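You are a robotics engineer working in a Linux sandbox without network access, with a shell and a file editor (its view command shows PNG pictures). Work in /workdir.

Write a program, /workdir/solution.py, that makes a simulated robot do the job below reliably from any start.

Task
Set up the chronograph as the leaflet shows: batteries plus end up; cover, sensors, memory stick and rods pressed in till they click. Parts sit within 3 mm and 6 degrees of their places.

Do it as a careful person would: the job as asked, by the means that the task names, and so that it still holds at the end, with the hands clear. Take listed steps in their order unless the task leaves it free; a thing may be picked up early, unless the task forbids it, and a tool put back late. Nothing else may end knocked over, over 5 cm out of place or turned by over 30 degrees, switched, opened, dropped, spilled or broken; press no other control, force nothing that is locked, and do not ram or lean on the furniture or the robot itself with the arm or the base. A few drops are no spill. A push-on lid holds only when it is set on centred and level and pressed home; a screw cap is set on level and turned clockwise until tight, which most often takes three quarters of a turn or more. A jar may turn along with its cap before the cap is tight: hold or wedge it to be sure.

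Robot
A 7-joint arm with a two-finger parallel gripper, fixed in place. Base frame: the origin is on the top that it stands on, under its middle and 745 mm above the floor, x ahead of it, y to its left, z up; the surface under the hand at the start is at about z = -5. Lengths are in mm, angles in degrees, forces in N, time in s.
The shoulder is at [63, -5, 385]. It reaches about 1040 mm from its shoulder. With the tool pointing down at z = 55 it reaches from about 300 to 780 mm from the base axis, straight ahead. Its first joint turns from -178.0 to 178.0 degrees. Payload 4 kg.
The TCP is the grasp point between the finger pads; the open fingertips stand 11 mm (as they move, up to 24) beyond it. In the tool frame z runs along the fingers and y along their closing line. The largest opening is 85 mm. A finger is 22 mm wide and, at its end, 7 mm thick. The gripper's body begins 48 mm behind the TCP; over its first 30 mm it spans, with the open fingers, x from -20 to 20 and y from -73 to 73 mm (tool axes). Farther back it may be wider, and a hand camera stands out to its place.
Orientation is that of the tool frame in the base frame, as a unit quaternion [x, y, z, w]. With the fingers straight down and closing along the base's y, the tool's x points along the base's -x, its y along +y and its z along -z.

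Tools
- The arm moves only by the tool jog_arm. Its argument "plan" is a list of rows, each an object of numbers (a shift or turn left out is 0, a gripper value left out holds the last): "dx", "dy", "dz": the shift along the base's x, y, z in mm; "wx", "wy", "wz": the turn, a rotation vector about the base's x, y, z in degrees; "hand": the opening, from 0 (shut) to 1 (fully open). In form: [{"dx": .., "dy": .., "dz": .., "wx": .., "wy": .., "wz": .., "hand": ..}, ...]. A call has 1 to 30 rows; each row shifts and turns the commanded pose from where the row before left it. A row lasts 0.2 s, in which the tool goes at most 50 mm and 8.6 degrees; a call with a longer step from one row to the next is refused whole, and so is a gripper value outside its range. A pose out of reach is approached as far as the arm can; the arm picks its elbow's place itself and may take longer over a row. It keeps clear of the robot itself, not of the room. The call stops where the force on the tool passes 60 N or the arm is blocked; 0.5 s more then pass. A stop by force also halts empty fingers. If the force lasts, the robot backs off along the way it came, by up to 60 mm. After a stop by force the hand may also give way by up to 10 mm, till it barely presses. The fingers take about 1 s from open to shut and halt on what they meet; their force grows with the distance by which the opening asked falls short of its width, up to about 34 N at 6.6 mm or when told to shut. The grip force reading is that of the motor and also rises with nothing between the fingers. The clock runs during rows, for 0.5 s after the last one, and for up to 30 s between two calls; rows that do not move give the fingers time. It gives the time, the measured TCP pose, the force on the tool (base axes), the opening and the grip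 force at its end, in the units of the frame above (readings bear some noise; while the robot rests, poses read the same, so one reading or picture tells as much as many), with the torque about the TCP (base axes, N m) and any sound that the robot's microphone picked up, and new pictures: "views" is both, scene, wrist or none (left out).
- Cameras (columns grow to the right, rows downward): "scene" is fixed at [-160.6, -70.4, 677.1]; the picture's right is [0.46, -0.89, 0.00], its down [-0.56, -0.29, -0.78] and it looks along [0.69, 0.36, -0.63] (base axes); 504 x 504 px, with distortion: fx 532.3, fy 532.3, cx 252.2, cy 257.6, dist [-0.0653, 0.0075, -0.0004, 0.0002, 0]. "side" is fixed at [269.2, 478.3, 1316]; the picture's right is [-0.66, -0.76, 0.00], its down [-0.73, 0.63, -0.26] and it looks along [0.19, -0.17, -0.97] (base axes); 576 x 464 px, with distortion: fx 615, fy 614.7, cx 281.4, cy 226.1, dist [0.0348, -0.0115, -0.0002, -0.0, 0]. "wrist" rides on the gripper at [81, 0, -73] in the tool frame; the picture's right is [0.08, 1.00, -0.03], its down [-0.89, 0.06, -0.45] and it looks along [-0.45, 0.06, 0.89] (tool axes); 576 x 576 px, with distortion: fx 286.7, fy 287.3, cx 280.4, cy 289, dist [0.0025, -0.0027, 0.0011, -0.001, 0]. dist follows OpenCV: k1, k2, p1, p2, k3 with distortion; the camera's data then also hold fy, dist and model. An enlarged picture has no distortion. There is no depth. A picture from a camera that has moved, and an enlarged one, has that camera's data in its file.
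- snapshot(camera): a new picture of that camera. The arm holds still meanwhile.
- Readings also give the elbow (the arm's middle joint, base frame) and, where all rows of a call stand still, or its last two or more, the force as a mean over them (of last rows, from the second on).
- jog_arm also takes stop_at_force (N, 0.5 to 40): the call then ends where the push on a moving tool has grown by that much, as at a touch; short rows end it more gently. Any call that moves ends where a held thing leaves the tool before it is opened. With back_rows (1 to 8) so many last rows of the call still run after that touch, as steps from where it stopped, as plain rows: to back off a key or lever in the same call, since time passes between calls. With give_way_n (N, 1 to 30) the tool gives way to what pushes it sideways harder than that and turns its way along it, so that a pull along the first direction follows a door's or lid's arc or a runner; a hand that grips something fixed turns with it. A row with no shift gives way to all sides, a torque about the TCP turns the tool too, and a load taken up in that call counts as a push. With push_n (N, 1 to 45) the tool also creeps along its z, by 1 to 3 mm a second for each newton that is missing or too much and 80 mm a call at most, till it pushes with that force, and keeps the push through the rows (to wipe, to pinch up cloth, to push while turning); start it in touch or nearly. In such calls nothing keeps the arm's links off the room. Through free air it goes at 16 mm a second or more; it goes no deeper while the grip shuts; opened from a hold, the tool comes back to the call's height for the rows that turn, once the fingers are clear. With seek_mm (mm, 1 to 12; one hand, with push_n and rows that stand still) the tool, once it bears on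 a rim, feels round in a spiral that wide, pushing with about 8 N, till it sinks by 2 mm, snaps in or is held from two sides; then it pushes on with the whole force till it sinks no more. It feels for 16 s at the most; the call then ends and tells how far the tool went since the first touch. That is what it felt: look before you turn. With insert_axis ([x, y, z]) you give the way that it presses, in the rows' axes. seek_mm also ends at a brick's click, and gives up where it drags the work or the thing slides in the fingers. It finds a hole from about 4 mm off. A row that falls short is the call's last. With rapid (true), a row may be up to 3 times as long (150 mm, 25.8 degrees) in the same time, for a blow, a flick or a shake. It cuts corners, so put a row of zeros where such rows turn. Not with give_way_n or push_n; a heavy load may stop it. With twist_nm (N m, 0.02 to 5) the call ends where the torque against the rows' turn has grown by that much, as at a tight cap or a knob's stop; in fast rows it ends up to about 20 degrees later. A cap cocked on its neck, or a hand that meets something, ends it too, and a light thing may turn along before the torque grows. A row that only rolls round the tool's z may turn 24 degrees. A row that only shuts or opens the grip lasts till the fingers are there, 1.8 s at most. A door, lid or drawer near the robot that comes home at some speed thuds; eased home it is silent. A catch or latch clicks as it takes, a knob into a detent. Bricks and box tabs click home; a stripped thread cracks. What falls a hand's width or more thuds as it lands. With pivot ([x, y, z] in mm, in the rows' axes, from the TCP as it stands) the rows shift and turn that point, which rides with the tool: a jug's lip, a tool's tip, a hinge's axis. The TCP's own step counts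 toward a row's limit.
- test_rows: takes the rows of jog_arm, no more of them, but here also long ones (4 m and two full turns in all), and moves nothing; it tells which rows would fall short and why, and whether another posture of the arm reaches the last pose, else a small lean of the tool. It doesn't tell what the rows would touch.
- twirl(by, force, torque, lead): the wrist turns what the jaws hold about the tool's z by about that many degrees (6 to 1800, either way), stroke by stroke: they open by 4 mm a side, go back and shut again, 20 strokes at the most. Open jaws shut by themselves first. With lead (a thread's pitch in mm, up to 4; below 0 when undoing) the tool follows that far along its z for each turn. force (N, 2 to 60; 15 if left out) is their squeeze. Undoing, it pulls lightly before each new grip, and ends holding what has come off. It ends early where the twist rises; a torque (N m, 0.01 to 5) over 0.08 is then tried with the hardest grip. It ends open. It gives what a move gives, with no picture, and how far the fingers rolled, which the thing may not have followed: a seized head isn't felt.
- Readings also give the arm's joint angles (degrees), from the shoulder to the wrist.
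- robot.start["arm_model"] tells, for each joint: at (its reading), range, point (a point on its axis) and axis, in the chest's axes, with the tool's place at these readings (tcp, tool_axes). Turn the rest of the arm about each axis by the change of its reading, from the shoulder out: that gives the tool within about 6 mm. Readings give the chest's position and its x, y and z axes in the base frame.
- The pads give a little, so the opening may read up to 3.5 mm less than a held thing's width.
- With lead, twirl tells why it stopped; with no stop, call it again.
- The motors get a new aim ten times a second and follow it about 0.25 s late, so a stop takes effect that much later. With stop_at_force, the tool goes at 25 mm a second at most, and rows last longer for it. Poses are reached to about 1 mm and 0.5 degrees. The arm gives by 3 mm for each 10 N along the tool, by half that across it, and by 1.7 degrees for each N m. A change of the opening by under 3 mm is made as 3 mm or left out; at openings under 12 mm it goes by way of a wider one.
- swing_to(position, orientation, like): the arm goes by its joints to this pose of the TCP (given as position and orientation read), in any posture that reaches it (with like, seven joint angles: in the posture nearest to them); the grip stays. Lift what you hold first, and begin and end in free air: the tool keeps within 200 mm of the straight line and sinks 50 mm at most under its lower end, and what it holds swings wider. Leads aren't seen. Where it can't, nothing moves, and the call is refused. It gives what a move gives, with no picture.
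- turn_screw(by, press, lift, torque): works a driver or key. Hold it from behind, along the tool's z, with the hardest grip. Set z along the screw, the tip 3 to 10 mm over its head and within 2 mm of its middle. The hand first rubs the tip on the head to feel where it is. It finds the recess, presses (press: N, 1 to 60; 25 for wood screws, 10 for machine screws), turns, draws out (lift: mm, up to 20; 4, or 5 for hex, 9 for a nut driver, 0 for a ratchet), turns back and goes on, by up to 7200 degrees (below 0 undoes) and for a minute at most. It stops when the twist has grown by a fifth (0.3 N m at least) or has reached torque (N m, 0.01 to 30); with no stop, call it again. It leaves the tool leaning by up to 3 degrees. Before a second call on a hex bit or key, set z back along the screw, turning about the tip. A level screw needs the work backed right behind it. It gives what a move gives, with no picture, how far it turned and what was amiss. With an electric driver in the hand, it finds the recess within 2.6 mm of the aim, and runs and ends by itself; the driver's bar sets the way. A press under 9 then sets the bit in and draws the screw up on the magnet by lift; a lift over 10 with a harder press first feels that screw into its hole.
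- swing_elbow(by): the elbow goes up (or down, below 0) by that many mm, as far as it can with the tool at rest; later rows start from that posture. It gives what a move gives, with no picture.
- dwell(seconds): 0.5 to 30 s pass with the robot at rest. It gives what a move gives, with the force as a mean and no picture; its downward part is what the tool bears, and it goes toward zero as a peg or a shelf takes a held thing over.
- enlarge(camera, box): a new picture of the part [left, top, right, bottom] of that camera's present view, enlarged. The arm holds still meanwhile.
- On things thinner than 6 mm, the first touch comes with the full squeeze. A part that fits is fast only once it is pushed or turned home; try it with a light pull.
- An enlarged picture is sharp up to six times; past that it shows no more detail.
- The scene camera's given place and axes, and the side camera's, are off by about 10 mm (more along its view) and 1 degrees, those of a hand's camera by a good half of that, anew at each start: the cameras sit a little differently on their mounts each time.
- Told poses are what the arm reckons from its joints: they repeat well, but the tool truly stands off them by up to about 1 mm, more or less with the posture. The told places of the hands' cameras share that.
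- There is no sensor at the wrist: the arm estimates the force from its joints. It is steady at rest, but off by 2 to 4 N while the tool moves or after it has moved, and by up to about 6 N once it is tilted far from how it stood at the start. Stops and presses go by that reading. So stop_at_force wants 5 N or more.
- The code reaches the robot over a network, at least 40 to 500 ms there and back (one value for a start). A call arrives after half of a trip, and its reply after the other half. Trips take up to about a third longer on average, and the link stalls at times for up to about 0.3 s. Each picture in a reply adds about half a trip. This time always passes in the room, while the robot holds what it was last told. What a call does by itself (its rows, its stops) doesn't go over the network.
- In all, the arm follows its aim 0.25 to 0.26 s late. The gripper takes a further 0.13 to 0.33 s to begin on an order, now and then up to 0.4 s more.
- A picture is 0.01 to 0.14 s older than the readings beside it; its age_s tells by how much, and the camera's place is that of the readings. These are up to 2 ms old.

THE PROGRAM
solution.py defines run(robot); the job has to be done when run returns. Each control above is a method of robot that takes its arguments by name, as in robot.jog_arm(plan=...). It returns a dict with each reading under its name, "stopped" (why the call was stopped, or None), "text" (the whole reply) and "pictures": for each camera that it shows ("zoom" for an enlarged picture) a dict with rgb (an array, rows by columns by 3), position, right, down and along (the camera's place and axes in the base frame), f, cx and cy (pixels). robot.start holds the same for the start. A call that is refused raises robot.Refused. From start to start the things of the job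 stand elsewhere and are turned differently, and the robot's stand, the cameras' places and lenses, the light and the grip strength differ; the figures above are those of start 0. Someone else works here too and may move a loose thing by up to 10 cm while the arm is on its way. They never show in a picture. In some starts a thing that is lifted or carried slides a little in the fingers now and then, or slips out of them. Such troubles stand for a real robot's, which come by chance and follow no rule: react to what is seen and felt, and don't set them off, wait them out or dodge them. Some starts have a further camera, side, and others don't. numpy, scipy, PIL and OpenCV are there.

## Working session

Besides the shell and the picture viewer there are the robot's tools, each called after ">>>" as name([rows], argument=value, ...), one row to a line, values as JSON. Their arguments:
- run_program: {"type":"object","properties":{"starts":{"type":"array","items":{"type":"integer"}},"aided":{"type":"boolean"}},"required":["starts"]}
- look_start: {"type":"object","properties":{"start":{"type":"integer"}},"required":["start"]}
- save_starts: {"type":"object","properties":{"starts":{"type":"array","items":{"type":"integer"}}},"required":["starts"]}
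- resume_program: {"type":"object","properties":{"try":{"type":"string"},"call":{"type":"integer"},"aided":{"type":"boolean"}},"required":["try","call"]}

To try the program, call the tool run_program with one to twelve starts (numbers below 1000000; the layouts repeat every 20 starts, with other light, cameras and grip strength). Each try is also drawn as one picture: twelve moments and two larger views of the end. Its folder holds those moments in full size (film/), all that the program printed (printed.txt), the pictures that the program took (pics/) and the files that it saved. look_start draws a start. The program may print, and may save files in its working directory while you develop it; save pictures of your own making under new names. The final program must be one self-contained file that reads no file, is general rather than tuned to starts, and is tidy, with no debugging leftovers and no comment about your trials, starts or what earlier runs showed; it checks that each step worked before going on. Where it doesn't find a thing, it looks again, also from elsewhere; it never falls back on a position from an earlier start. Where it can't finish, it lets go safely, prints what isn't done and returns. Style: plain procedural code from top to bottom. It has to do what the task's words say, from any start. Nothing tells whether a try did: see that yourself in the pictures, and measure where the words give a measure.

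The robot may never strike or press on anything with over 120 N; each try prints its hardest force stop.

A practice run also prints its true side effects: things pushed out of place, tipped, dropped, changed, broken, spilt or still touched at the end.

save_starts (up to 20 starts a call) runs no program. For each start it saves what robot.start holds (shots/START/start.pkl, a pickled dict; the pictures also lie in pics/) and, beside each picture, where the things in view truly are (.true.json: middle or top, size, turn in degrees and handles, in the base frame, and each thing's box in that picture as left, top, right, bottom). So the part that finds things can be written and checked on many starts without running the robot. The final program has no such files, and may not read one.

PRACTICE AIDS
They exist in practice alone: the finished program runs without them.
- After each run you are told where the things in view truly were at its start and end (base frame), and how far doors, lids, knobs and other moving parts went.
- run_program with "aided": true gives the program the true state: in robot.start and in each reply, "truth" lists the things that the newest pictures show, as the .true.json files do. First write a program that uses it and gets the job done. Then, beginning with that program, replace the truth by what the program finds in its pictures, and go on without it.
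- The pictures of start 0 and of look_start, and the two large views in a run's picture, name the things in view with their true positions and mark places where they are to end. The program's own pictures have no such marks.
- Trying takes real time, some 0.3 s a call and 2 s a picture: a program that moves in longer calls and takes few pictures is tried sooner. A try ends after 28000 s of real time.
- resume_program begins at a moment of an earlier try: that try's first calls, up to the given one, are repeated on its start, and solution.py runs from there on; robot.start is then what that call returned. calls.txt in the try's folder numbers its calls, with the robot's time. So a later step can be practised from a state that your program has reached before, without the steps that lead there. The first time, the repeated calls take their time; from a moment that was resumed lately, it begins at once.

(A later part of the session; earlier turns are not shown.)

```bash
cd /workdir && cat src/c_fit.py src/d_find.py
```

```text
# ---------------------------------------------------------------- pictures

def told_camera(picture):
    pose = shift(*picture["position"])
    pose[:3, :3] = np.c_[picture["right"], picture["down"], picture["along"]]
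    return pose


def camera(picture):
    return picture["told"] @ job["camera fix"]


def pixels(picture, points):
    """Where points given in the camera's frame fall in the picture."""
    depth = np.maximum(points[..., 2:], 1.0)
    return picture["f"] * points[..., :2] / depth + [picture["cx"], picture["cy"]]


def project(picture, points):
    return pixels(picture, apply(np.linalg.inv(camera(picture)), points))


def at_height(picture, pixel, z):
    """The point at height z that is seen at this pixel."""
    pose = camera(picture)
    ray = pose[:3, :3] @ [pixel[0] - picture["cx"], pixel[1] - picture["cy"], picture["f"]]
    return pose[:3, 3] + ray * (z - pose[2, 3]) / min(ray[2], -1e-6)


def take(box):
    """An enlarged picture of this box of the hand camera's view."""
    picture = dict(job["robot"].enlarge(camera="wrist", box=[int(v) for v in box])["pictures"]["zoom"])
    job["tool"] = told_camera(picture) @ np.linalg.inv(job["mount"])
    job["pictures"] += 1
    picture.update(told=told_camera(picture), hand=hand_boxes(), number=job["pictures"],
                   tone=np.log(picture["rgb"].astype(np.float32) + 14))
    return picture


def zoom(point, radius):
    """A picture of what lies within radius of the point."""
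    lens = job["lens"]
    height, width = lens["rgb"].shape[:2]
    seen = apply(np.linalg.inv(job["tool"] @ job["mount"] @ job["camera fix"]), point)[0]
    half = lens["f"] * radius * length(seen) / max(seen[2], 1.0) ** 2
    half = int(np.clip(half, width / 12, min(width, height) / 2))
    u, v = np.clip(pixels(lens, seen), half, [width - half, height - half]).astype(int)
    return take([u - half, v - half, u + half, v + half])


def sample(image, places):
    flat = places.reshape(-1, places.shape[-2], 2).astype(np.float32)
    values = cv2.remap(image, flat, None, cv2.INTER_LINEAR)
    return values.reshape(places.shape[:-1] + image.shape[2:])


def slopes(picture, blur, places, normals):
    """The colour steps across and along the given edge normals, at these places."""
    blur = 1.5 ** max(0, round(np.log(max(blur, 1.0)) / np.log(1.5)))
    key, kept = (picture["number"], blur), job["slopes"]
    if key not in kept:
        if len(kept) > 24:
            del kept[next(iter(kept))]
        smooth = cv2.GaussianBlur(picture["tone"], (0, 0), blur)
        kept[key] = [cv2.Sobel(smooth, -1, *order, scale=blur / 3.2) for order in ((1, 0), (0, 1))]
    right, down = (sample(image, places) for image in kept[key])
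    x, y = normals[..., :1].astype(np.float32), normals[..., 1:].astype(np.float32)
    return right * x + down * y, down * x - right * y


def hand_boxes():
    """The fingers, the palm and the held part as boxes that hide things from the camera."""
    tool, half, tip = job["tool"], job["opening"] / 2, fingertip(job["opening"])
    boxes = [(tool @ shift(z=-100), np.array([40, 75, 52]), None)]
    for side in (-1, 1):
        boxes.append((tool @ shift(0, side * (half + 5), tip - 19), np.array([12.5, 6.5, 20.5]), None))
        boxes.append((tool @ shift(0, side * (half + 18), tip - 58), np.array([20, 20, 24]), None))
    if job["held"]:
        boxes.append((tool @ job["in hand"], size_of(job["held"]["kind"]) / 2 + 1.5, job["held"]))
    return boxes


def sight_clear(eyes, points, boxes):
    """Which lines from the eyes to the points pass by all the boxes."""
    frames, half = np.linalg.inv([box[0] for box in boxes]), np.array([box[1] for box in boxes])[:, None]
    start = apply(frames, eyes)
    way = apply(frames, points) - start + 1e-9
    low, high = (-half - start) / way, (half - start) / way
    enter, leave = np.minimum(low, high).max(-1), np.maximum(low, high).min(-1)
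    return np.all((enter > leave) | (leave < 0) | (enter > 1 - 1.0 / length(way)), axis=0)


def unhidden(eyes, points, own=None, boxes=()):
    """Which points have nothing known between them and the eye, but for the thing own and its riders."""
    boxes = list(boxes) + [(shift(*middle), np.array(size) / 2, None) for middle, size in STAND]
    boxes += [(thing["pose"], size_of(thing["kind"]) / 2, thing["on"]) for thing in known() if thing is not own]
    return sight_clear(eyes, points, [box for box in boxes if own is None or box[2] is not own])


def in_view(picture, points, own=None):
    places = project(picture, points)
    inside = np.all((places > 3) & (places < np.array(picture["rgb"].shape[1::-1]) - 4), axis=-1)
    return inside & unhidden(camera(picture)[None, :3, 3], points, own, picture["hand"])


# ---------------------------------------------------------------- the edges that a thing shows
# An edge point is a row: place (3), direction (3), and +1 or -1 where a mark is darker or
# lighter than what surrounds it, else 0.

def line(start, end, count, shade=0):
    start, end = np.array(start, float), np.array(end, float)
    steps = ((np.arange(count) + 0.75) / (count + 0.5))[:, None]
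    return np.c_[start + steps * (end - start), np.tile(np.r_[unit(end - start), shade], (count, 1))]


def circle(x, y, z, diameter, count, shade=0):
    angle = np.arange(count) * 360 / count
    c, s, one = cos(angle), sin(angle), np.ones(count)
    return np.c_[x + diameter / 2 * c, y + diameter / 2 * s, z * one, -s, c, 0 * one, shade * one]


def rectangle(x, y, z, long, wide, step, shade=0):
    corners = np.array([[-1, -1, 0], [1, -1, 0], [1, 1, 0], [-1, 1, 0], [-1, -1, 0]])
    corners = corners * [long / 2, wide / 2, 0] + [x, y, z]
    return np.vstack([line(a, b, max(3, int(length(b - a) / step)), shade) for a, b in zip(corners, corners[1:])])


def box_outline(size, rounding, eye, step, z=0.0):
    """The silhouette of a box with rounded edges whose middle lies at height z."""
    half, axes, middle, rows = np.array(size) / 2, np.eye(3), np.array([0, 0, z]), [np.zeros((0, 7))]
    eye = eye - middle
    for k, i, j in ((0, 1, 2), (1, 2, 0), (2, 0, 1)):
        for a, b in ((1, 1), (1, -1), (-1, 1), (-1, -1)):
            if (a * eye[i] > half[i]) != (b * eye[j] > half[j]):
                core = a * (half[i] - rounding) * axes[i] + b * (half[j] - rounding) * axes[j]
                out = unit((eye - core)[j] * axes[i] - (eye - core)[i] * axes[j])
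                edge = middle + core + rounding * out * np.sign(a * out[i] + b * out[j])
                reach = (half[k] - rounding) * axes[k]
                squeeze = np.sqrt(max(0.0, 1 - unit(eye - core)[k] ** 2))
                rows.append(line(edge - reach, edge + reach, int(size[k] * squeeze / step)))
    return np.vstack(rows)


def round_outline(diameter, low, high, eye, count, rims=(True, True)):
    """The two sides of a cylinder, and what shows of its lower and upper rim."""
    radius, away = diameter / 2, length(eye[:2])
    rows = [np.zeros((0, 7))]
    if away > 1.5 * radius:
        for side in (-1, 1):
            x, y = turn("z", bearing(eye) + side * np.degrees(np.arccos(radius / away)))[:2, 0] * radius
            rows.append(line((x, y, low), (x, y, high), int(count * min(1.0, 2 * away / length(eye)))))
    for z, faces_eye, wanted in ((low, eye[2] < low, rims[0]), (high, eye[2] > high, rims[1])):
        rim = circle(0, 0, z, diameter, 32)
        if wanted:
            rows.append(rim if faces_eye else rim[rim[:, :2] @ eye[:2] > radius * (radius + 0.04 * length(eye))])
    return np.vstack(rows)


BASE_MARKS = np.vstack(
    [circle(x, y, 18, 12.7, 20, 1) for x in (-115, 115) for y in (-38, 38)]
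    + [rectangle(x, 0, 18, 30.9, 36.6, 5, 1) for x in (-115, 115)]
    + [rectangle(x, 0, 18.4, 12.2, 36.2, 5) for x in (-140, 140)]
    + [circle(x, 22, 23, 15, 20, 1) for x in (-30, 0, 30)]
    + [rectangle(-25, -32, 18.3, 67.7, 23.2, 4, -1), rectangle(55, -30, 18, 12.6, 5.1, 2, 1),
       rectangle(0, 0, 18, 299.7, 109.8, 9)])
LEAFLET_MARKS = np.vstack([rectangle(0, 0, 1, 404, 294, 16, -1), rectangle(96.8, -103.6, 1, 112, 64.4, 8, 1)])
BLOCK_MARKS = np.vstack([circle(27.5, y, 12, 15.4, 20, 1) for y in (-27.5, 27.5, 82.5)])


def outline(kind, eye):
    """The edge points of a thing at its nominal size, seen from eye in its own frame."""
    if kind == "base":
        return BASE_MARKS
    if kind == "block":
        return np.vstack([BLOCK_MARKS, box_outline(SIZE[kind], 0, eye, 9)])
    if kind == "leaflet":
        return LEAFLET_MARKS
    if kind == "battery":
        return np.vstack([round_outline(14, -25, 8, eye, 12, (True, False)),
                          round_outline(14, 8, 23.4, eye, 3, (eye[2] > 8, True))])
    if kind == "rod" and eye[2] - 57 < 0.55 * length(eye[:2]):
        return np.vstack([round_outline(12, -72, 56, eye, 44, (False, False))[::2],
                          round_outline(10.5, -73, 57, eye, 0, (True, eye[2] < 57))[::3],
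                          round_outline(8, 59, 70.5, eye, 9, (False, False)),
                          round_outline(4.5, 71, 73, eye, 0, (False, eye[2] < 73))[::3]])
    if kind == "rod":
        shaft = round_outline(12, -72, 55, eye, 12)[::2]
        behind_pin = (shaft[:, 2] > 54.9) & (shaft[:, :2] @ unit(eye[:2]) < -4) & (length(eye[:2]) > 0.1 * eye[2])
        pin = round_outline(8, 55, 71, eye, 14)
        near_rim = (pin[:, 2] > 70.9) & (pin[:, :2] @ eye[:2] > 16)
        return np.vstack([shaft[~behind_pin], pin[~near_rim]])
    if kind == "stick":
        plug = box_outline((12, 4.5, 12), 0, eye, 1.5, z=-17)
        plug = plug[sight_clear(eye[None], plug[:, :3], [(shift(z=6), (9, 4.5, 17.5))])]
        return np.vstack([plug, box_outline((18, 9, 34), 2.0, eye, 1.5, z=6)])
    if kind == "cover":
        return box_outline(SIZE[kind], 1.0, eye, 3.5)
    if kind == "screen":
        holes = [circle(0, y, 7, 9.2, 24, 1) for y in (-38, 38) if eye[2] > 7]
        return np.vstack(holes + [box_outline(SIZE[kind], 1.0, eye, 5)])
    window = [rectangle(0, 0, 15.3, 8, 26, 2)] if unit(eye - [0, 0, 15])[2] > 0.25 else []
    return np.vstack(window + [box_outline(SIZE[kind], 1.5, eye, 3)])


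# ---------------------------------------------------------------- fitting edges to pictures

def stretch(scale):
    return np.diag([scale, scale, scale, 1.0])


def scaled(kind, pose):
    return pose @ stretch(size_of(kind)[0] / SIZE[kind][0])


def seen_edges(picture, thing, view, most=1000):
    """A thing's visible edge points with their pixels, normals and pixels per mm.

    view leads from the thing's nominal frame to the camera's.
    """
    eye, inward = np.linalg.inv(view)[:3, 3], np.linalg.inv(scaled(thing["kind"], thing["pose"]))
    edges = outline(thing["kind"], eye)
    boxes = [(inward @ scaled(one["kind"], one["pose"]), np.array(SIZE[one["kind"]]) / 2) for one in riders(thing)]
    if boxes:
        edges = edges[sight_clear(eye[None], edges[:, :3], boxes)]
    edges = edges[::1 + len(edges) // most]
    total = len(edges)
    edges = edges[in_view(picture, apply(camera(picture) @ view, edges[:, :3]), thing)]
    points = apply(view, edges[:, :3])
    places = pixels(picture, points)
    along = unit(pixels(picture, apply(view, edges[:, :3] + 0.1 * edges[:, 3:6])) - places)
    return {"points": edges[:, :3], "shade": edges[:, 6], "places": places, "total": total,
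            "normals": np.c_[-along[:, 1], along[:, 0]], "density": picture["f"] / np.maximum(points[:, 2], 1.0)}


def edge_strength(picture, edges, places, blur):
    """How strongly an edge of the expected direction and shade shows at places (point, place, 2)."""
    across, along = slopes(picture, blur, places, edges["normals"][:, None])
    shade = edges["shade"][:, None]
    strength = np.where(shade == 0, length(across), shade * across.sum(-1) / np.sqrt(3))
    return np.maximum(strength - length(along), 0)


def match_edges(picture, thing, view, span):
    """Adds to the seen edges the strongest step within span mm of each."""
    edges = seen_edges(picture, thing, view)
    if len(edges["points"]) < 4:
        return None
    density = np.median(edges["density"])
    reach = max(span * density, 2.5)
    steps = np.linspace(-reach, reach, 41)
    places = edges["places"][:, None] + steps[:, None] * edges["normals"][:, None]
    strength = edge_strength(picture, edges, places, max(reach / 7, 0.2 * density))
    best = np.argmax(strength * (1 - 0.4 * (steps / reach) ** 2), axis=1)
    peak = strength[np.arange(len(best)), best]
    near = np.abs(steps - steps[best][:, None]) <= max(reach / 4, 1.5)
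    share = np.maximum(strength - 0.6 * peak[:, None], 0) * near + 1e-9
    offset = (share * steps).sum(1) / share.sum(1)
    edges["found"] = edges["places"] + offset[:, None] * edges["normals"]
    edges["weight"] = peak ** 2 / (peak ** 2 + 0.12 ** 2) * (best > 0) * (best < 40)
    edges["agrees"] = (np.abs(offset) < max(0.5 * density, 1.0)) & (peak > 0.07)
    return edges


def fit(pictures, thing, views, slack, spans):
    """Finds the numbers x for which views(x), one view a picture, lay a thing's edges on the pictures'.

    slack tells how far each number may be from 0. Gives x, the share of the visible edge points
    that agree, and the count of those.
    """
    slack = np.array(slack, float)
    x = np.zeros(len(slack))

    def match_all(span):
        matches = [match_edges(picture, thing, view, span) for picture, view in zip(pictures, views(x * slack))]
        return [(index, match) for index, match in enumerate(matches) if match]

    def misses(numbers):
        now = views(numbers * slack)
        return np.concatenate([
            ((pixels(pictures[i], apply(now[i], m["points"])) - m["found"]) * m["normals"]).sum(1) / m["density"]
            for i, m in matches])

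    for span in spans:
        matches = match_all(span)
        if not matches:
            return x * slack, 0.0, 0
        weight = np.concatenate([match["weight"] for _, match in matches])
        noise = np.concatenate([np.maximum(span / 4, 0.5 / match["density"]) for _, match in matches])
        miss = misses(x)
        slope = np.array([(misses(x + step) - miss) / 1e-3 for step in 1e-3 * np.eye(len(x))]).T
        change = np.zeros(len(x))
        for _ in range(8):
            trust = weight / (noise ** 2 + (miss + slope @ change) ** 2) / 4
            change = -np.linalg.solve((slope.T * trust) @ slope + np.eye(len(x)), (slope.T * trust) @ miss + x)
        x = x + change
    agrees = np.concatenate([match["agrees"] for _, match in match_all(1.5)] + [[False]])
    return x * slack, agrees.mean(), int(agrees.sum())


def refine(pictures, thing, pose, slack=(5, 5, 0, 0, 0, 5), spans=(3, 2, 1.2, 0.8)):
    """Fits a thing's pose; slack is that of its shift and turn in base axes."""
    def views(x):
        return [np.linalg.inv(camera(picture)) @ scaled(thing["kind"], moved(pose, x)) for picture in pictures]

    x, share, count = fit(pictures, thing, views, slack, spans)
    return moved(pose, x), share * min(1.0, count / 20)
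< truncated lines 307-388 >
...20 for twin in twins)
            if fresh and length(point[:2]) < 1100 and in_view(picture, point[None])[0]:
                kept.append((picture, point, shift(*-anchor) @ rest))
                if len(kept) > 6 + len(pictures):
                    break
        found += kept
    return found


def examine(picture, thing, poses, span, slack=(8, 8, 0, 0, 0, 8)):
    """The best fit near these poses, and its merit: about 0.5 where the thing is there."""
    tries = sorted((slide(picture, thing, pose, span) for pose in poses), key=lambda one: -one[0])
    spans = [width for width in (9, 6, 4) if width < span / 2] + [3, 2, 1.2, 0.8]
    fits = [refine([picture], thing, pose, slack, spans) for _, pose in tries[:2]]
    merits = [share * slide(picture, thing, pose, 0.7)[0] for pose, share in fits]
    return max(merits), fits[np.argmax(merits)][0]


def colour_suits(picture, thing, pose):
    """Whether a thing shows more of its own colour than the picture as a whole does."""
    if thing["kind"] not in LEAST_TINT:
        return True
    colour, _, place, _ = PATCHES[thing["kind"]][0]
    pose = scaled(thing["kind"], pose) @ shift(*place)
    facing = min(SIZE[thing["kind"]]) / 2 * unit(apply(np.linalg.inv(pose), camera(picture)[:3, 3])[0, :2])
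    points = apply(pose, [(*facing, z) for z in range(-14, 7, 4)])
    points = points[in_view(picture, points, thing)]
    least = np.median(picture["tone"][::8, ::8] @ colour) + LEAST_TINT[thing["kind"]]
    return len(points) > 0 and np.median(sample(picture["tone"], project(picture, points)) @ colour) > least


def sightings(pictures, thing, fallen=False, height_slack=0):
    """Poses at which the pictures may show a thing, as (merit, pose, picture), the best first."""
    kind, found = thing["kind"], []
    for patch in PATCHES[kind]:
        for picture, point, rest in leads(pictures, kind, patch, fallen):
            across = length((np.abs(rest[:3, :3]) @ size_of(kind))[:2])
            count = 1 if kind in ROUND and rest[2, 2] > 0.9 else int(np.clip(across / 2, 25, 75))
            poses = shift(*point) @ turn("z", np.arange(count) * 360 / count) @ rest
            merit, pose = examine(picture, thing, poses, patch[3], (8, 8, height_slack, 0, 0, 8))
            if merit > 0.08 and colour_suits(picture, thing, pose) and vacant(thing, pose):
                found.append((merit, pose, picture))
    return sorted(found, key=lambda one: -one[0] / (500 + outside(one[1][:3, 3])))


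def apart(kind, pose, others):
    """Whether a pose is too far from all the others to be that of the same thing."""
    return all(length(gap(pose, other)[:3]) > (10 if kind in ROUND else 20) for other in others)


def vacant(thing, pose):
    """Whether a thing can be at a pose: none of its like is there, and if it has fallen over, nothing solid."""
    kind, others = thing["kind"], [other for other in known() if other is not thing]
    if kind in STEPS and pose[2, 2] < 0.8:
        core = apply(pose, part_balls(kind)[:, :3])
        if any(off_box(core, other["pose"], size_of(other["kind"])).min() < 3 for other in others):
            return False
    return apart(kind, pose, [other["pose"] for other in others if other["kind"] == kind])


def candidates(pictures, thing, fallen=False, height_slack=0):
    """The best sighting at each place."""
    kept = []
    for merit, pose, picture in sightings(pictures, thing, fallen, height_slack):
        if apart(thing["kind"], pose, [one[1] for one in kept]):
            kept.append((merit, pose, picture))
    #D log('candidates', thing['kind'], len(pictures), [(round(m, 2), p[:3, 3].round().astype(int).tolist()) for m, p, _ in kept[:4]])
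    return kept


def right_way_up(pictures, cover, pose):
    """The cover's outline is the same either way up; its open side is the one that shows far darker than the rest."""
    pose, shades = max((pose, pose @ turn("x", 180)), key=lambda one: one[2, 2]), {}
    for angle in (0, 90, 180, 270):
        face = pose @ turn("x", angle)
        points = apply(scaled("cover", face), [(x, 0, 16) for x in (-20, 0, 20)])
        seen = [sample(picture["rgb"], project(picture, points)).mean() for picture in pictures
                if unit(camera(picture)[:3, 3] - points[1]) @ face[:3, 2] > 0.15
                and in_view(picture, points, cover).all()]
        if seen:
            shades[angle] = np.mean(seen)
    unseen = 0.22 * max(shades.values(), default=0)
    return pose @ turn("x", 180 * (shades.get(0, unseen) < shades.get(180, unseen)))


def lie_of(pictures, part, guess):
    """The merit and the pose of a part that pictures from several sides show, be it standing, lying or leaning."""
    kind, fits = part["kind"], [(0.0, 0.0, part["pose"])]
    guesses = [(pose, picture) for _, pose, picture in sightings(pictures, part, fallen=True)[:10]]
    for pose, picture in guesses + [(guess, picture) for picture in pictures[:1]]:
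        ray = camera(picture)[:3, 3] - pose[:3, 3]
        ray = ray / ray[2]
        raised = [shift(*ray * (job["table"] + z - foot(kind, pose))) @ pose for z in range(0, 75, 5)]
        free = max(raised, key=lambda one: sum(slide(picture, part, one, 3)[0] for picture in pictures))
        flat = shift(*ray * (level_at(free[:3, 3]) - foot(kind, free))) @ free
        for start, slack, odds in ((flat, (4, 4, 0, 0, 0, 4), 1.0), (free, (5, 5, 5, 20, 20, 8), 0.88)):
            fitted = refine(pictures, part, start, slack, (7, 5, 4, 3, 2, 2))[0]
            merit = np.mean([examine(picture, part, [fitted], 1.5, (1, 1, 0, 0, 0, 1))[0] for picture in pictures])
            detail = sum(len(outline(kind, apply(np.linalg.inv(fitted), camera(picture)[:3, 3])[0]))
                         for picture in pictures)
            if vacant(part, fitted) and any(colour_suits(picture, part, fitted) for picture in pictures):
                fits.append((odds * merit * detail ** 0.4, merit, fitted))
    _, merit, pose = max(fits, key=lambda one: one[0])
    #D DBG['fits'] = fits
    if kind == "cover":
        pose = right_way_up(pictures, part, pose)
    #D log('lie_of', kind, round(merit, 2), pose[:3, 3], 'up', pose[2, :3], 'foot', round(foot(kind, pose) - job['table'], 1))
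    return merit, pose


# ---------------------------------------------------------------- looking about

def survey(again=False):
    """Pictures of the whole table from high above; again, from other places than at first."""
    places = [(-80, 320), (-48, 380), (-16, 430), (16, 430), (48, 430), (80, 400)]
    if again:
        places = [(-100, 290), (-64, 270), (-32, 340), (0, 430), (32, 330), (64, 430)]
    pictures = []
    for azimuth, out in places[::1 if job["joints"][0] < 10 else -1]:
        if go_to_one((shift(*SHOULDER[:2]) @ turn("z", azimuth) @ shift(out, 0, 440) @ downward(90, 26))[None]):
            width = job["lens"]["rgb"].shape[1]
            pictures += [take(width * np.array([left, 0.12, left + 0.5, 0.62])) for left in (0, 0.25, 0.5)]
    return pictures


def look_at(point, radius, earlier=()):
    """A list with one picture of a place, from where it shows well and otherwise than in the earlier pictures."""
    heading, tilt, distance = grid(np.arange(0, 360, 30), (-15, 0, 12), (370, 480, 620))
    poses = viewing(point, heading, tilt, distance)
    eyes, lowest = (poses @ job["mount"])[:, :3, 3], apply(poses, moving_balls()[:, :3])[..., 2].min(-1)
    cost = np.where(lowest > job["table"] + 215, distance / 250 + np.abs(tilt) / 30, np.inf)
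    for spot in point + np.vstack([circle(0, 0, 0, 0.7 * radius, 6)[:, :3], np.zeros(3)]):
        cost += 0.8 * ~unhidden(eyes, spot[None])
    for picture in earlier:
        cost += 6 * np.maximum(0, 1 - length(unit(eyes - point) - unit(camera(picture)[:3, 3] - point)) / 0.9) ** 2
    return [zoom(point, radius)] if go_to_one(poses, cost) else []


def look_round(point, radius):
    """Pictures of the ground round a point, from three sides."""
    wide, close = [], []
    for _ in range(3):
        for picture in look_at(point, radius, wide):
            wide.append(picture)
            close += [zoom(point + spot, 0.6 * radius) for spot in circle(0, 0, 0, 1.1 * radius, 4)[:, :3]]
    return close


def pin_down(part, pose):
    """Looks from three sides at where a part may be, and notes how it lies. Tells whether it shows there."""
    for _ in range(2):
        point, pictures = pose[:3, 3], []
        for _ in range(3):
            pictures += look_at(point, length(size_of(part["kind"])) / 2 + 40, pictures)
        merit, pose = lie_of(pictures, part, pose)
        if merit < 0.15 or length(pose[:3, 3] - point) < 20:
            break
    if merit > LIKELY:
        put(part, pose)
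        claim(part["kind"], pose)
        part["depth"] = 30.0 * (level_at(pose[:3, 3]) > job["table"])
    return merit > LIKELY


def search(pictures, thing):
    """Finds an upright thing that the pictures hint at, if a closer look bears that out. Tells whether it did."""
    kind = thing["kind"]
    for hint, pose, _ in candidates(pictures, thing)[:3]:
        if hint > SURE:
            claim(kind, pose)
        close = []
        for _ in range(int(hint > 0.1) + int(hint > FAIR)):
            close += look_at(pose[:3, 3], length(size_of(kind)) / 2 + 35, close)
            for merit, found, _ in candidates(close[-1:], thing)[:1]:
                if merit > SURE:
                    put(thing, found)
                    claim(kind, found)
                    return True
    return False


def search_about(point, thing):
    """Looks for a thing round a point, then all over the table. A part may have fallen over."""
    reach = length(size_of(thing["kind"])) / 2
    for look in (lambda: look_at(point, reach + 130), lambda: look_round(point, 280), lambda: survey(True), survey):
        if thing["kind"] not in STEPS:
            found = search(look(), thing)
        else:
            found = any(pin_down(thing, pose) for _, pose, _ in candidates(look(), thing, fallen=True)[:3])
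        if found:
            return True
    return False


def find_unscaled(pictures, thing, scale):
    """Finds a thing of unknown scale, which follows from its standing on the table."""
    for merit, pose, picture in candidates(pictures, thing, height_slack=25)[:1]:
        if merit > FAIR:
            eye = camera(picture)[:3, 3]
            factor = (eye[2] - job["table"]) / (eye[2] - pose[2, 3] + rests(thing["kind"], False)[0][2, 3])
            job[scale] *= factor
            put(thing, shift(*(factor - 1) * (pose[:3, 3] - eye)) @ pose)
            return True
    return False


def views_of_base(base):
    """Close pictures of the base with the hand turned and tilted in many ways."""
    pictures, top = [], apply(scaled("base", base["pose"]), [0, 0, 18])[0]
    for heading, tilt, distance in ((130, 8, 290), (60, 20, 300), (0, 0, 290), (-60, 35, 310), (-130, 8, 290)):
        aside, lean, back = grid((0, -20, 20), (0, -10, 10, -20), (0, 50, 100))
        poses = viewing(top, bearing(top - SHOULDER) + heading + aside, tilt + lean, distance + back)
        if go_to_one(poses, np.abs(aside) / 20 + np.abs(lean) / 10 + back / 50):
            pictures.append(zoom(top, 185))
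    return pictures


def calibrate(base, pictures, felt=None):
    """Finds the camera's true place on the hand, the kit's scale and the table's height from views of the base.

    felt is the height of the base's top, where that is known by touch.
    """
    seen = []
    for picture in pictures:
        pose = slide(picture, base, slide(picture, base, base["pose"], 30)[1], 10)[1]
        pose, share = refine([picture], base, pose, (10, 10, 25, 2, 2, 3), (8, 6, 4, 3, 2, 1.2, 0.8))
        edges = seen_edges(picture, base, np.linalg.inv(camera(picture)) @ scaled("base", pose))
        if share > 0.6 and len(edges["points"]) > 0.45 * edges["total"]:
            seen.append((picture, edges))
    if len(seen) < 5:
        return False
    slack = np.array([5, 5, 12, 0.7, 0.7, 0.7, 15, 15, 15, 0, 0, 3, 0.05])

    def misses(numbers):
        x, rows = numbers * slack, [numbers]
        pose = scaled("base", moved(base["pose"], x[6:12])) @ stretch(1 + x[12])
        rows.append([0 if felt is None else 10 * (apply(pose, [0, 0, 18])[0, 2] - felt)])
        for picture, edges in seen:
            view = np.linalg.inv(camera(picture) @ nudge(x)) @ pose
            miss = pixels(picture, apply(view, edges["points"])) - edges["places"]
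            rows.append(0.2 * (miss / edges["density"][:, None]).ravel())
        return np.concatenate(rows)

    best = least_squares(misses, np.zeros(len(slack))).x * slack
    job["camera fix"] = job["camera fix"] @ nudge(best)
    job["scale"] *= 1 + best[12]
    base["pose"] = moved(base["pose"], best[6:12])
    job["table"] = base["pose"][2, 3] - size_of("base")[2] / 2
    return True


def settle_heights(base, pictures):
    """Feels the height of the base's top, and corrects the camera and all heights by it."""
    spot, table = apply(scaled("base", base["pose"]), [74, 5, 18])[0], job["table"]
    tool, _ = touch(spot, base)
    if tool is not None:
        felt = spot[2] + above(tool)
        glide(shift(z=50) @ tool, 10)
        calibrate(base, pictures, felt)
        #D log('felt', felt - spot[2], job['table'] - table)
        for thing in job["things"]:
            if thing is not base:
                thing["pose"] = shift(z=job["table"] - table) @ thing["pose"]


def take_stock():
    """Finds the base, the leaflet and the parts. Gives what is missing, if anything."""
    base, leaflet, pictures = new_thing("base"), new_thing("leaflet"), []
    job["base"] = base
    for again in (False, True):
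        pictures += survey(again)
        base["lost"] = leaflet["lost"] = True
        found = [find_unscaled(pictures, base, "scale"), find_unscaled(pictures, leaflet, "leaflet scale")]
        base_views = pictures + views_of_base(base) if all(found) else []
        if calibrate(base, base_views):
            break
    else:
        return "leaflet" if leaflet["lost"] else "base"
    leaflet["lost"] = True
    find_unscaled(pictures, leaflet, "leaflet scale")
    for thing in (base, leaflet):
        thing["lost"] = False
        claim(thing["kind"], thing["pose"])
    middle = base["pose"][:3, 3]
    for kind in ["green sensor", "red sensor", "block", "screen", "screen", "cover"] + ["battery"] * 3:
        thing = new_thing(kind)
        for inside, x, y, depth in IN_BLOCK if kind == "block" else ():
            place = np.array([x, y, 12 - depth + SIZE[inside][2] / 2]) * job["scale"]
            new_thing(inside, shift(*place), thing, depth * job["scale"])
        if not search(pictures, thing):
            pictures += look_round(middle, 300)
            if not search(pictures, thing) and not search_about(base["pose"][:3, 3], thing):
                return kind
        if kind == "block":
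            middle = thing["pose"][:3, 3]
    settle_heights(base, base_views)
    return None
```

```bash
cd /workdir && sed -n 303,322p src/c_fit.py; sed -n 1,70p src/d_find.py; cat src/e_work.py
```

```text
        return [np.linalg.inv(camera(picture)) @ scaled(thing["kind"], moved(pose, x)) for picture in pictures]

    x, share, count = fit(pictures, thing, views, slack, spans)
    return moved(pose, x), share * min(1.0, count / 20)


def slide(picture, thing, pose, span):
    """Shifts a pose on its level, by up to span mm, to where its edges show best. Gives a score too."""
    edges = seen_edges(picture, thing, np.linalg.inv(camera(picture)) @ scaled(thing["kind"], pose), most=130)
    if len(edges["points"]) < 12:
        return 0.0, pose
    steps = np.linspace(-span, span, 15) * np.median(edges["density"])
    shifts = grid(steps, steps).T
    strength = edge_strength(picture, edges, edges["places"][:, None] + shifts, 0.7 * (steps[1] - steps[0]))
    scores = (strength / (strength + 0.25)).sum(0) / (len(strength) + 0.15 * edges["total"])
    anchor = apply(scaled(thing["kind"], pose), edges["points"]).mean(0)
    place = at_height(picture, project(picture, anchor)[0] + shifts[np.argmax(scores)], anchor[2])
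    return scores.max(), shift(*place - anchor) @ pose


# ---------------------------------------------------------------- finding things

RED, GREEN, BLUE, YELLOW = (1, -1, 0), (-0.8, 1, -0.2), (-1, 0, 1), (0.8, 0.7, -1)
DARK, LIGHT = (-0.7, -0.3, 0), (0.3, 0.7, 0)
PATCHES = {  # what catches the eye on a thing: its colour, radius and place, and how sure that place is
    "base": [(RED, 9, (140, 0, 18), 16), (GREEN, 9, (-140, 0, 18), 16), (LIGHT, 14, (-25, -32, 18), 24)],
    "leaflet": [(DARK, 40, (96.8, -103.6, 1), 35)],
    "block": [(YELLOW, 9, (27.5, -82.5, 29), 10), (DARK, 7, (27.5, 27.5, 12), 8)],
    "screen": [(DARK, 4.5, (0, 38, 7), 6)], "cover": [(DARK, 28, (0, 0, 0), 28)],
    "green sensor": [(GREEN, 19, (0, 0, 0), 12)], "red sensor": [(RED, 19, (0, 0, 0), 12)],
    "battery": [(BLUE, 8, (0, 0, -8), 8)], "stick": [(YELLOW, 9, (0, 0, 6), 10)], "rod": [(DARK, 5, (0, 0, 63), 8)],
}
LEAST_TINT = {"green sensor": 0.45, "red sensor": 0.5, "battery": 0.25, "stick": 0.3, "cover": -0.3}
FALLS = {  # the turns by which parts fall over, but for those that can lie on every face
    "battery": [("y", 90)], "screen": [("y", 90)], "rod": [("y", 90), ("y", 72), ("y", 108)],
}
SURE = 0.32  # the merit from which on a close look proves a find
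LIKELY = 0.25  # the same for looks from several sides
FAIR = 0.2  # the merit that bears out a thing where it is expected


def patches(picture, colour, radius):
    """The pixels at which round patches of that colour stand out most, each with its contrast."""
    eye = camera(picture)
    shrink = max(1.0, radius * picture["f"] * -eye[2, 2] / (eye[2, 3] - job["table"]) / 4)
    small = cv2.resize(picture["tone"] @ np.float32(colour), None, None, 1 / shrink, 1 / shrink, cv2.INTER_AREA)
    small = cv2.GaussianBlur(small, (0, 0), 1.6)
    ring = [np.pad(small, 9, "edge")[9 + int(v):, 9 + int(u):][:len(small), :small.shape[1]]
            for u, v in circle(0, 0, 0, 17, 12)[:, :2]]
    contrast = cv2.GaussianBlur(small - np.sort(ring, axis=0)[8], (0, 0), 1.2)
    rows, columns = np.nonzero((contrast == cv2.dilate(contrast, np.ones((9, 9)))) & (contrast > 0.1))
    found = [(contrast[v, u], (np.array([u, v]) + 0.5) * shrink - 0.5) for v, u in zip(rows, columns)]
    return sorted(found, key=lambda patch: -patch[0])[:40]


def rests(kind, fallen):
    """The poses in which a thing can rest on the level z = 0, but for its turn about z."""
    turns = [turn("x", 60 if kind == "leaflet" else 0)]
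    if fallen:
        turns += [turn(axis, angle) for axis, angle in FALLS.get(kind, (("y", 90), ("x", 90), ("x", 180)))]
    return [shift(z=-foot(kind, rest)) @ rest for rest in turns]


def level_at(point):
    """The height of what a thing dropped there comes to lie on."""
    for thing in known():
        half = size_of(thing["kind"]) / 2
        within = np.all(np.abs(apply(np.linalg.inv(thing["pose"]), point)[0, :2]) < half[:2])
        if within and thing["kind"] in ("base", "block"):
            return thing["pose"][2, 3] + half[2]
    return job["table"]


def leads(pictures, kind, patch, fallen):
    """Where such a patch shows, the most striking first, each with the pose that puts the patch at the origin."""
    colour, radius, place, span = patch
    seen = [(contrast, pixel, picture) for picture in pictures for contrast, pixel in patches(picture, colour, radius)]
    seen.sort(key=lambda one: -one[0] / (150 + outside(at_height(one[2], one[1], job["table"]))))
    found = []
    for rest in rests(kind, fallen):
        anchor, kept = apply(scaled(kind, rest), place)[0], []
        for _, pixel, picture in seen:
            level = level_at(at_height(picture, pixel, job["table"] + 30 + anchor[2])) if fallen else job["table"]
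            point = at_height(picture, pixel, level + anchor[2])
            twins = [other["told"] for other, at, _ in kept if length(at - point) < span + 6]
            fresh = len(twins) < 2 and all(length(gap(twin, picture["told"])) > 20 for twin in twins)
            if fresh and length(point[:2]) < 1100 and in_view(picture, point[None])[0]:
                kept.append((picture, point, shift(*-anchor) @ rest))
                if len(kept) > 6 + len(pictures):
                    break
# ---------------------------------------------------------------- choosing a grip

def alike(kind):
    """The turns that leave a part looking the same."""
    return turn("z", np.arange(0, 360, 15 if kind in ROUND else 180))


def seat_pose(kind, seat):
    place = np.array([*seat, STEPS[kind]["foot"] - 18 + SIZE[kind][2] / 2]) * job["scale"]
    return job["base"]["pose"] @ shift(*place)


def way_in(kind, mark):
    """How far above its seat a part is when its foot is level with the rim, or with what it passes over."""
    return (STEPS[kind][mark] - STEPS[kind]["foot"]) * job["scale"]


def taking_ways(part, tools):
    lifted = shift(z=part["depth"] + 8) @ tools
    return np.stack([tools @ shift(z=-65), tools, lifted, lifted @ shift(z=-40)], axis=1)


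def setting_ways(tools, height):
    above = shift(z=height + 12) @ tools
    return np.stack([above @ shift(z=-35), above, tools, tools @ shift(z=-60)], axis=1)


def resting_frame(part):
    """The turn of a part's frame that puts z on the face that is up now."""
    frames = alike(part["kind"])[:, None] @ np.array([shift(), turn("y", 90), turn("x", 90), turn("x", 180)])
    return max(frames.reshape(-1, 4, 4), key=lambda frame: round((part["pose"] @ frame)[2, 2], 6))


def righting_frames(part):
    """The turns of a part's frame that put z on a face to bring up next: its top if one grip can, else an end."""
    up = resting_frame(part)[:3, 2]
    if up[2] < -0.7 or abs(up[1]) > 0.7 and size_of(part["kind"])[0] > 70:
        return turn("y", np.array([90, -90]))
    return [shift()]


def grips(part, frame, rough):
    """The grips from the z side of a frame on a part, as arrays: cost, the tool's pose, the part's width and the
    opening to come with. Rough grips are for tight places: they are shallow, off the middle or askew."""
    kind, pose = part["kind"], part["pose"] @ frame
    size, ends_up = np.abs(size_of(kind) @ frame[:3, :3]), frame[2, 2] > 0.9
    if kind in ROUND:
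        size = np.where(np.abs(frame[2, :3]) > 0.9, size_of(kind)[2], size_of(kind)[0])
    sides = np.arange(0, 360, 15 if kind in ROUND and ends_up and not rough else 90)
    if rough:
        side, tilt, end, skew, lean, play = grid(sides, range(-40, 51, 10), (0, -1, 1), range(-42, 43, 14),
                                                 range(-24, 25, 12), (6,))
    else:
        side, tilt, end, skew, lean, play = grid(sides, range(-55, 56, 5), (0,) if kind in ROUND else (0, -1, 1),
                                                 (0,), (0,), (12, 6))
    width, long = np.where(side % 180 == 90, size[:2, None], size[1::-1, None])
    end = end * np.maximum(rough * np.minimum(long / 2 - 18, 35), 7)
    hold = STEPS[kind]["hold"] * job["scale"] if ends_up else 0
    if rough:
        hold = size[2] - (13 if kind in ROUND else 10) - width / 2 * abs(sin(lean))
    inset = np.minimum(7.0, (size[2] - hold) / 2)
    height = hold + inset * cos(tilt) + (3 if rough else 11) * abs(sin(tilt)) - size[2] / 2
    standing = pose[2, 2] > 0.8
    if not rough and not standing:  # the pads' lowest corner reaches down beside the lying part
        end = np.sign((pose @ turn("z", side))[:, 2, 0]) * (np.maximum(1.2 - long / 2, long / 2 - 20) + 11 * cos(tilt))
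        height, inset = size[2] / 6 - 11 * abs(sin(tilt)), 0
    spot = pose @ turn("z", side) @ shift(end, 0, height)
    tools = spot @ turn("z", skew) @ turn("x", lean) @ downward(0, tilt)
    opening = (width + 22 * abs(sin(skew))) / cos(skew) + 20 * abs(sin(lean)) + play
    lowest = (tools[:, 2, 3] + inset * tools[:, 2, 2] - 11 * abs(tools[:, 2, 0])
              - (opening / 2 + 7) * abs(tools[:, 2, 1]))
    too_low = np.maximum(0, foot(kind, part["pose"]) + 1.6 - lowest)
    tools = tools @ shift(z=inset - fingertip(np.minimum(width, 85)) + too_low / np.minimum(tools[:, 2, 2], -0.5))
    slant = np.maximum(abs(tilt), np.degrees(np.arcsin(np.minimum(abs(tools[:, 2, 0]), 1))))
    cost = slant / 15 + (slant / 25) ** 2 + np.sqrt(abs(end)) / 3 + (skew / 16) ** 2 + (lean / 10) ** 2 + 18 / play
    usable = ((abs(spot[:, 2, 1]) < (0.14 if kind in ROUND else 0.7)) & (tools[:, 2, 2] < -0.5)
              & (opening < 85) & ((lean == 0) | (too_low < 3)) & (standing * tilt > -41)
              & ((kind != "stick") | (width < 25)) & ((kind != "rod") | (skew == 0)))
    return [values[usable] for values in (cost, tools, width, np.ceil(opening))]


def takings(part, frame, rough, margin=0.8, without=()):
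    """The grips, their costs raised by those of the ways to them, and the joints to begin each with."""
    costs, tools, widths, openings = grips(part, frame, rough)
    joints = np.zeros((len(costs), 7))
    for opening in np.unique(openings):
        these = openings == opening
        ways = taking_ways(part, tools[these])
        cost, joints[these] = way_costs(ways, hand_balls(opening), [part, *without], margin)
        costs[these] += cost
    return costs, tools, widths, openings, joints


def can_take(part, without=()):
    """Whether the hand has room for a good grip on a part, were those things away."""
    return any(np.isfinite(takings(part, frame, False, 0.8, without)[0]).any() for frame in righting_frames(part))


def hindrance(part):
    """The loose part that has to go before the hand has room at a part, if there is one."""
    others = [other for other in known() if is_loose(other) and other is not part]
    others.sort(key=lambda other: length(gap(part["pose"], other["pose"])[:2]))
    for count, last in enumerate([None] + others[:5]):
        if can_take(part, others[:count]):
            return last if last and can_take(last) else None
    return None


def can_stand(kind, frame, grip, width):
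    """Whether the hand stays off the table when it stands a part there with that frame's z up."""
    balls = hand_balls(width + 9)
    return (apply(frame.T @ grip, balls[:, :3])[:, 2] - balls[:, 3]).min() > foot(kind, frame.T)


def plans(part, seat):
    """Ways to take a part, the best first. Those that don't let it go straight to its seat count as dear."""
    kind, found, upright = part["kind"], [], part["pose"][2, 2] > 0.99
    for margin, rough in [(margin, rough) for margin in (0.8, -3) for rough in (False, True)[:1 + (not part["on"])]]:
        if any(plan["cost"] < 18 or margin < 0 or not upright for plan in found):
            break
        for frame in [resting_frame(part)] if rough else righting_frames(part):
            costs, tools, widths, openings, joints = takings(part, frame, rough, margin)
            eyes = (tools @ shift(z=-65) @ job["mount"])[:, :3, 3]
            costs += sum(~unhidden(eyes, corner[None], part) for corner in apply(part["pose"], corners(kind) / 2.5))
            setting, direct = {}, frame[2, 2] > 0.9 and not rough
            for i in np.argsort(costs):
                if not costs[i] < min([plan["cost"] for plan in found] + [np.inf]) + 1.5:
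                    break
                grip = np.linalg.inv(part["pose"]) @ tools[i]
                key = tuple(np.round(grip[2] if kind in ROUND else grip.ravel(), 2))
                if key not in setting and direct:
                    ways = setting_ways(seat_pose(kind, seat) @ alike(kind) @ grip, way_in(kind, "over"))
                    setting[key] = way_costs(ways, hand_balls(widths[i] + 9), [part])[0].min()
                detour = 15 if rough or can_stand(kind, frame, grip, widths[i]) else 30
                found.append({"cost": costs[i] + min(setting.get(key, detour), detour), "tool": tools[i],
                              "joints": joints[i], "width": widths[i], "opening": openings[i], "rough": rough,
                              "direct": direct, "frames": [frame, resting_frame(part)]})
    return sorted(found, key=lambda plan: plan["cost"])


def free_spots(part, frame):
    """Poses of a part on the table, that frame's z up, within easy reach and with room all round; and what it
    would cost to right the part from each."""
    out, azimuth = grid(np.arange(290, 701, 15), np.arange(-100, 101, 2))
    spots = np.c_[SHOULDER[0] + out * cos(azimuth), out * sin(azimuth), 0 * out + job["table"]]
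    rest, room = shift(z=-foot(part["kind"], frame.T)) @ frame.T, 150 - 2 * outside(spots)
    for other in known():
        flat = shift(*other["pose"][:3, 3]) @ turn("z", bearing(other["pose"][:, 0]))
        half = np.abs(flat[:3, :3].T @ other["pose"][:3, :3]) @ size_of(other["kind"]) / 2
        beyond = (np.abs(apply(np.linalg.inv(flat), spots)) - half)[:, :2]
        room = np.minimum(room, length(np.maximum(beyond, 0)))
    room -= length(apply(rest, corners(part["kind"]))[:, :2]).max()
    cost = np.maximum(0, 50 - room) / 8 + np.abs(out - 480) / 150 + length(spots - part["pose"][:3, 3]) / 300
    best = []
    for index in np.argsort(cost + outside(spots) / 10):
        if room[index] > 6 and len(best) < 4 and all(length(spots[index] - spot) > 40 for spot in best):
            best.append(spots[index])
    poses = np.array([shift(*spot) @ turn("z", angle) @ rest for spot in best for angle in range(0, 360, 30)])
    later = np.zeros(len(poses))
    for index, pose in enumerate(poses if frame[2, 2] < 0.9 else ()):
        laid = dict(part, pose=pose, depth=0.0)
        later[index] = min(takings(laid, one, False)[0].min(initial=30) for one in righting_frames(laid))
    return poses, later
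```

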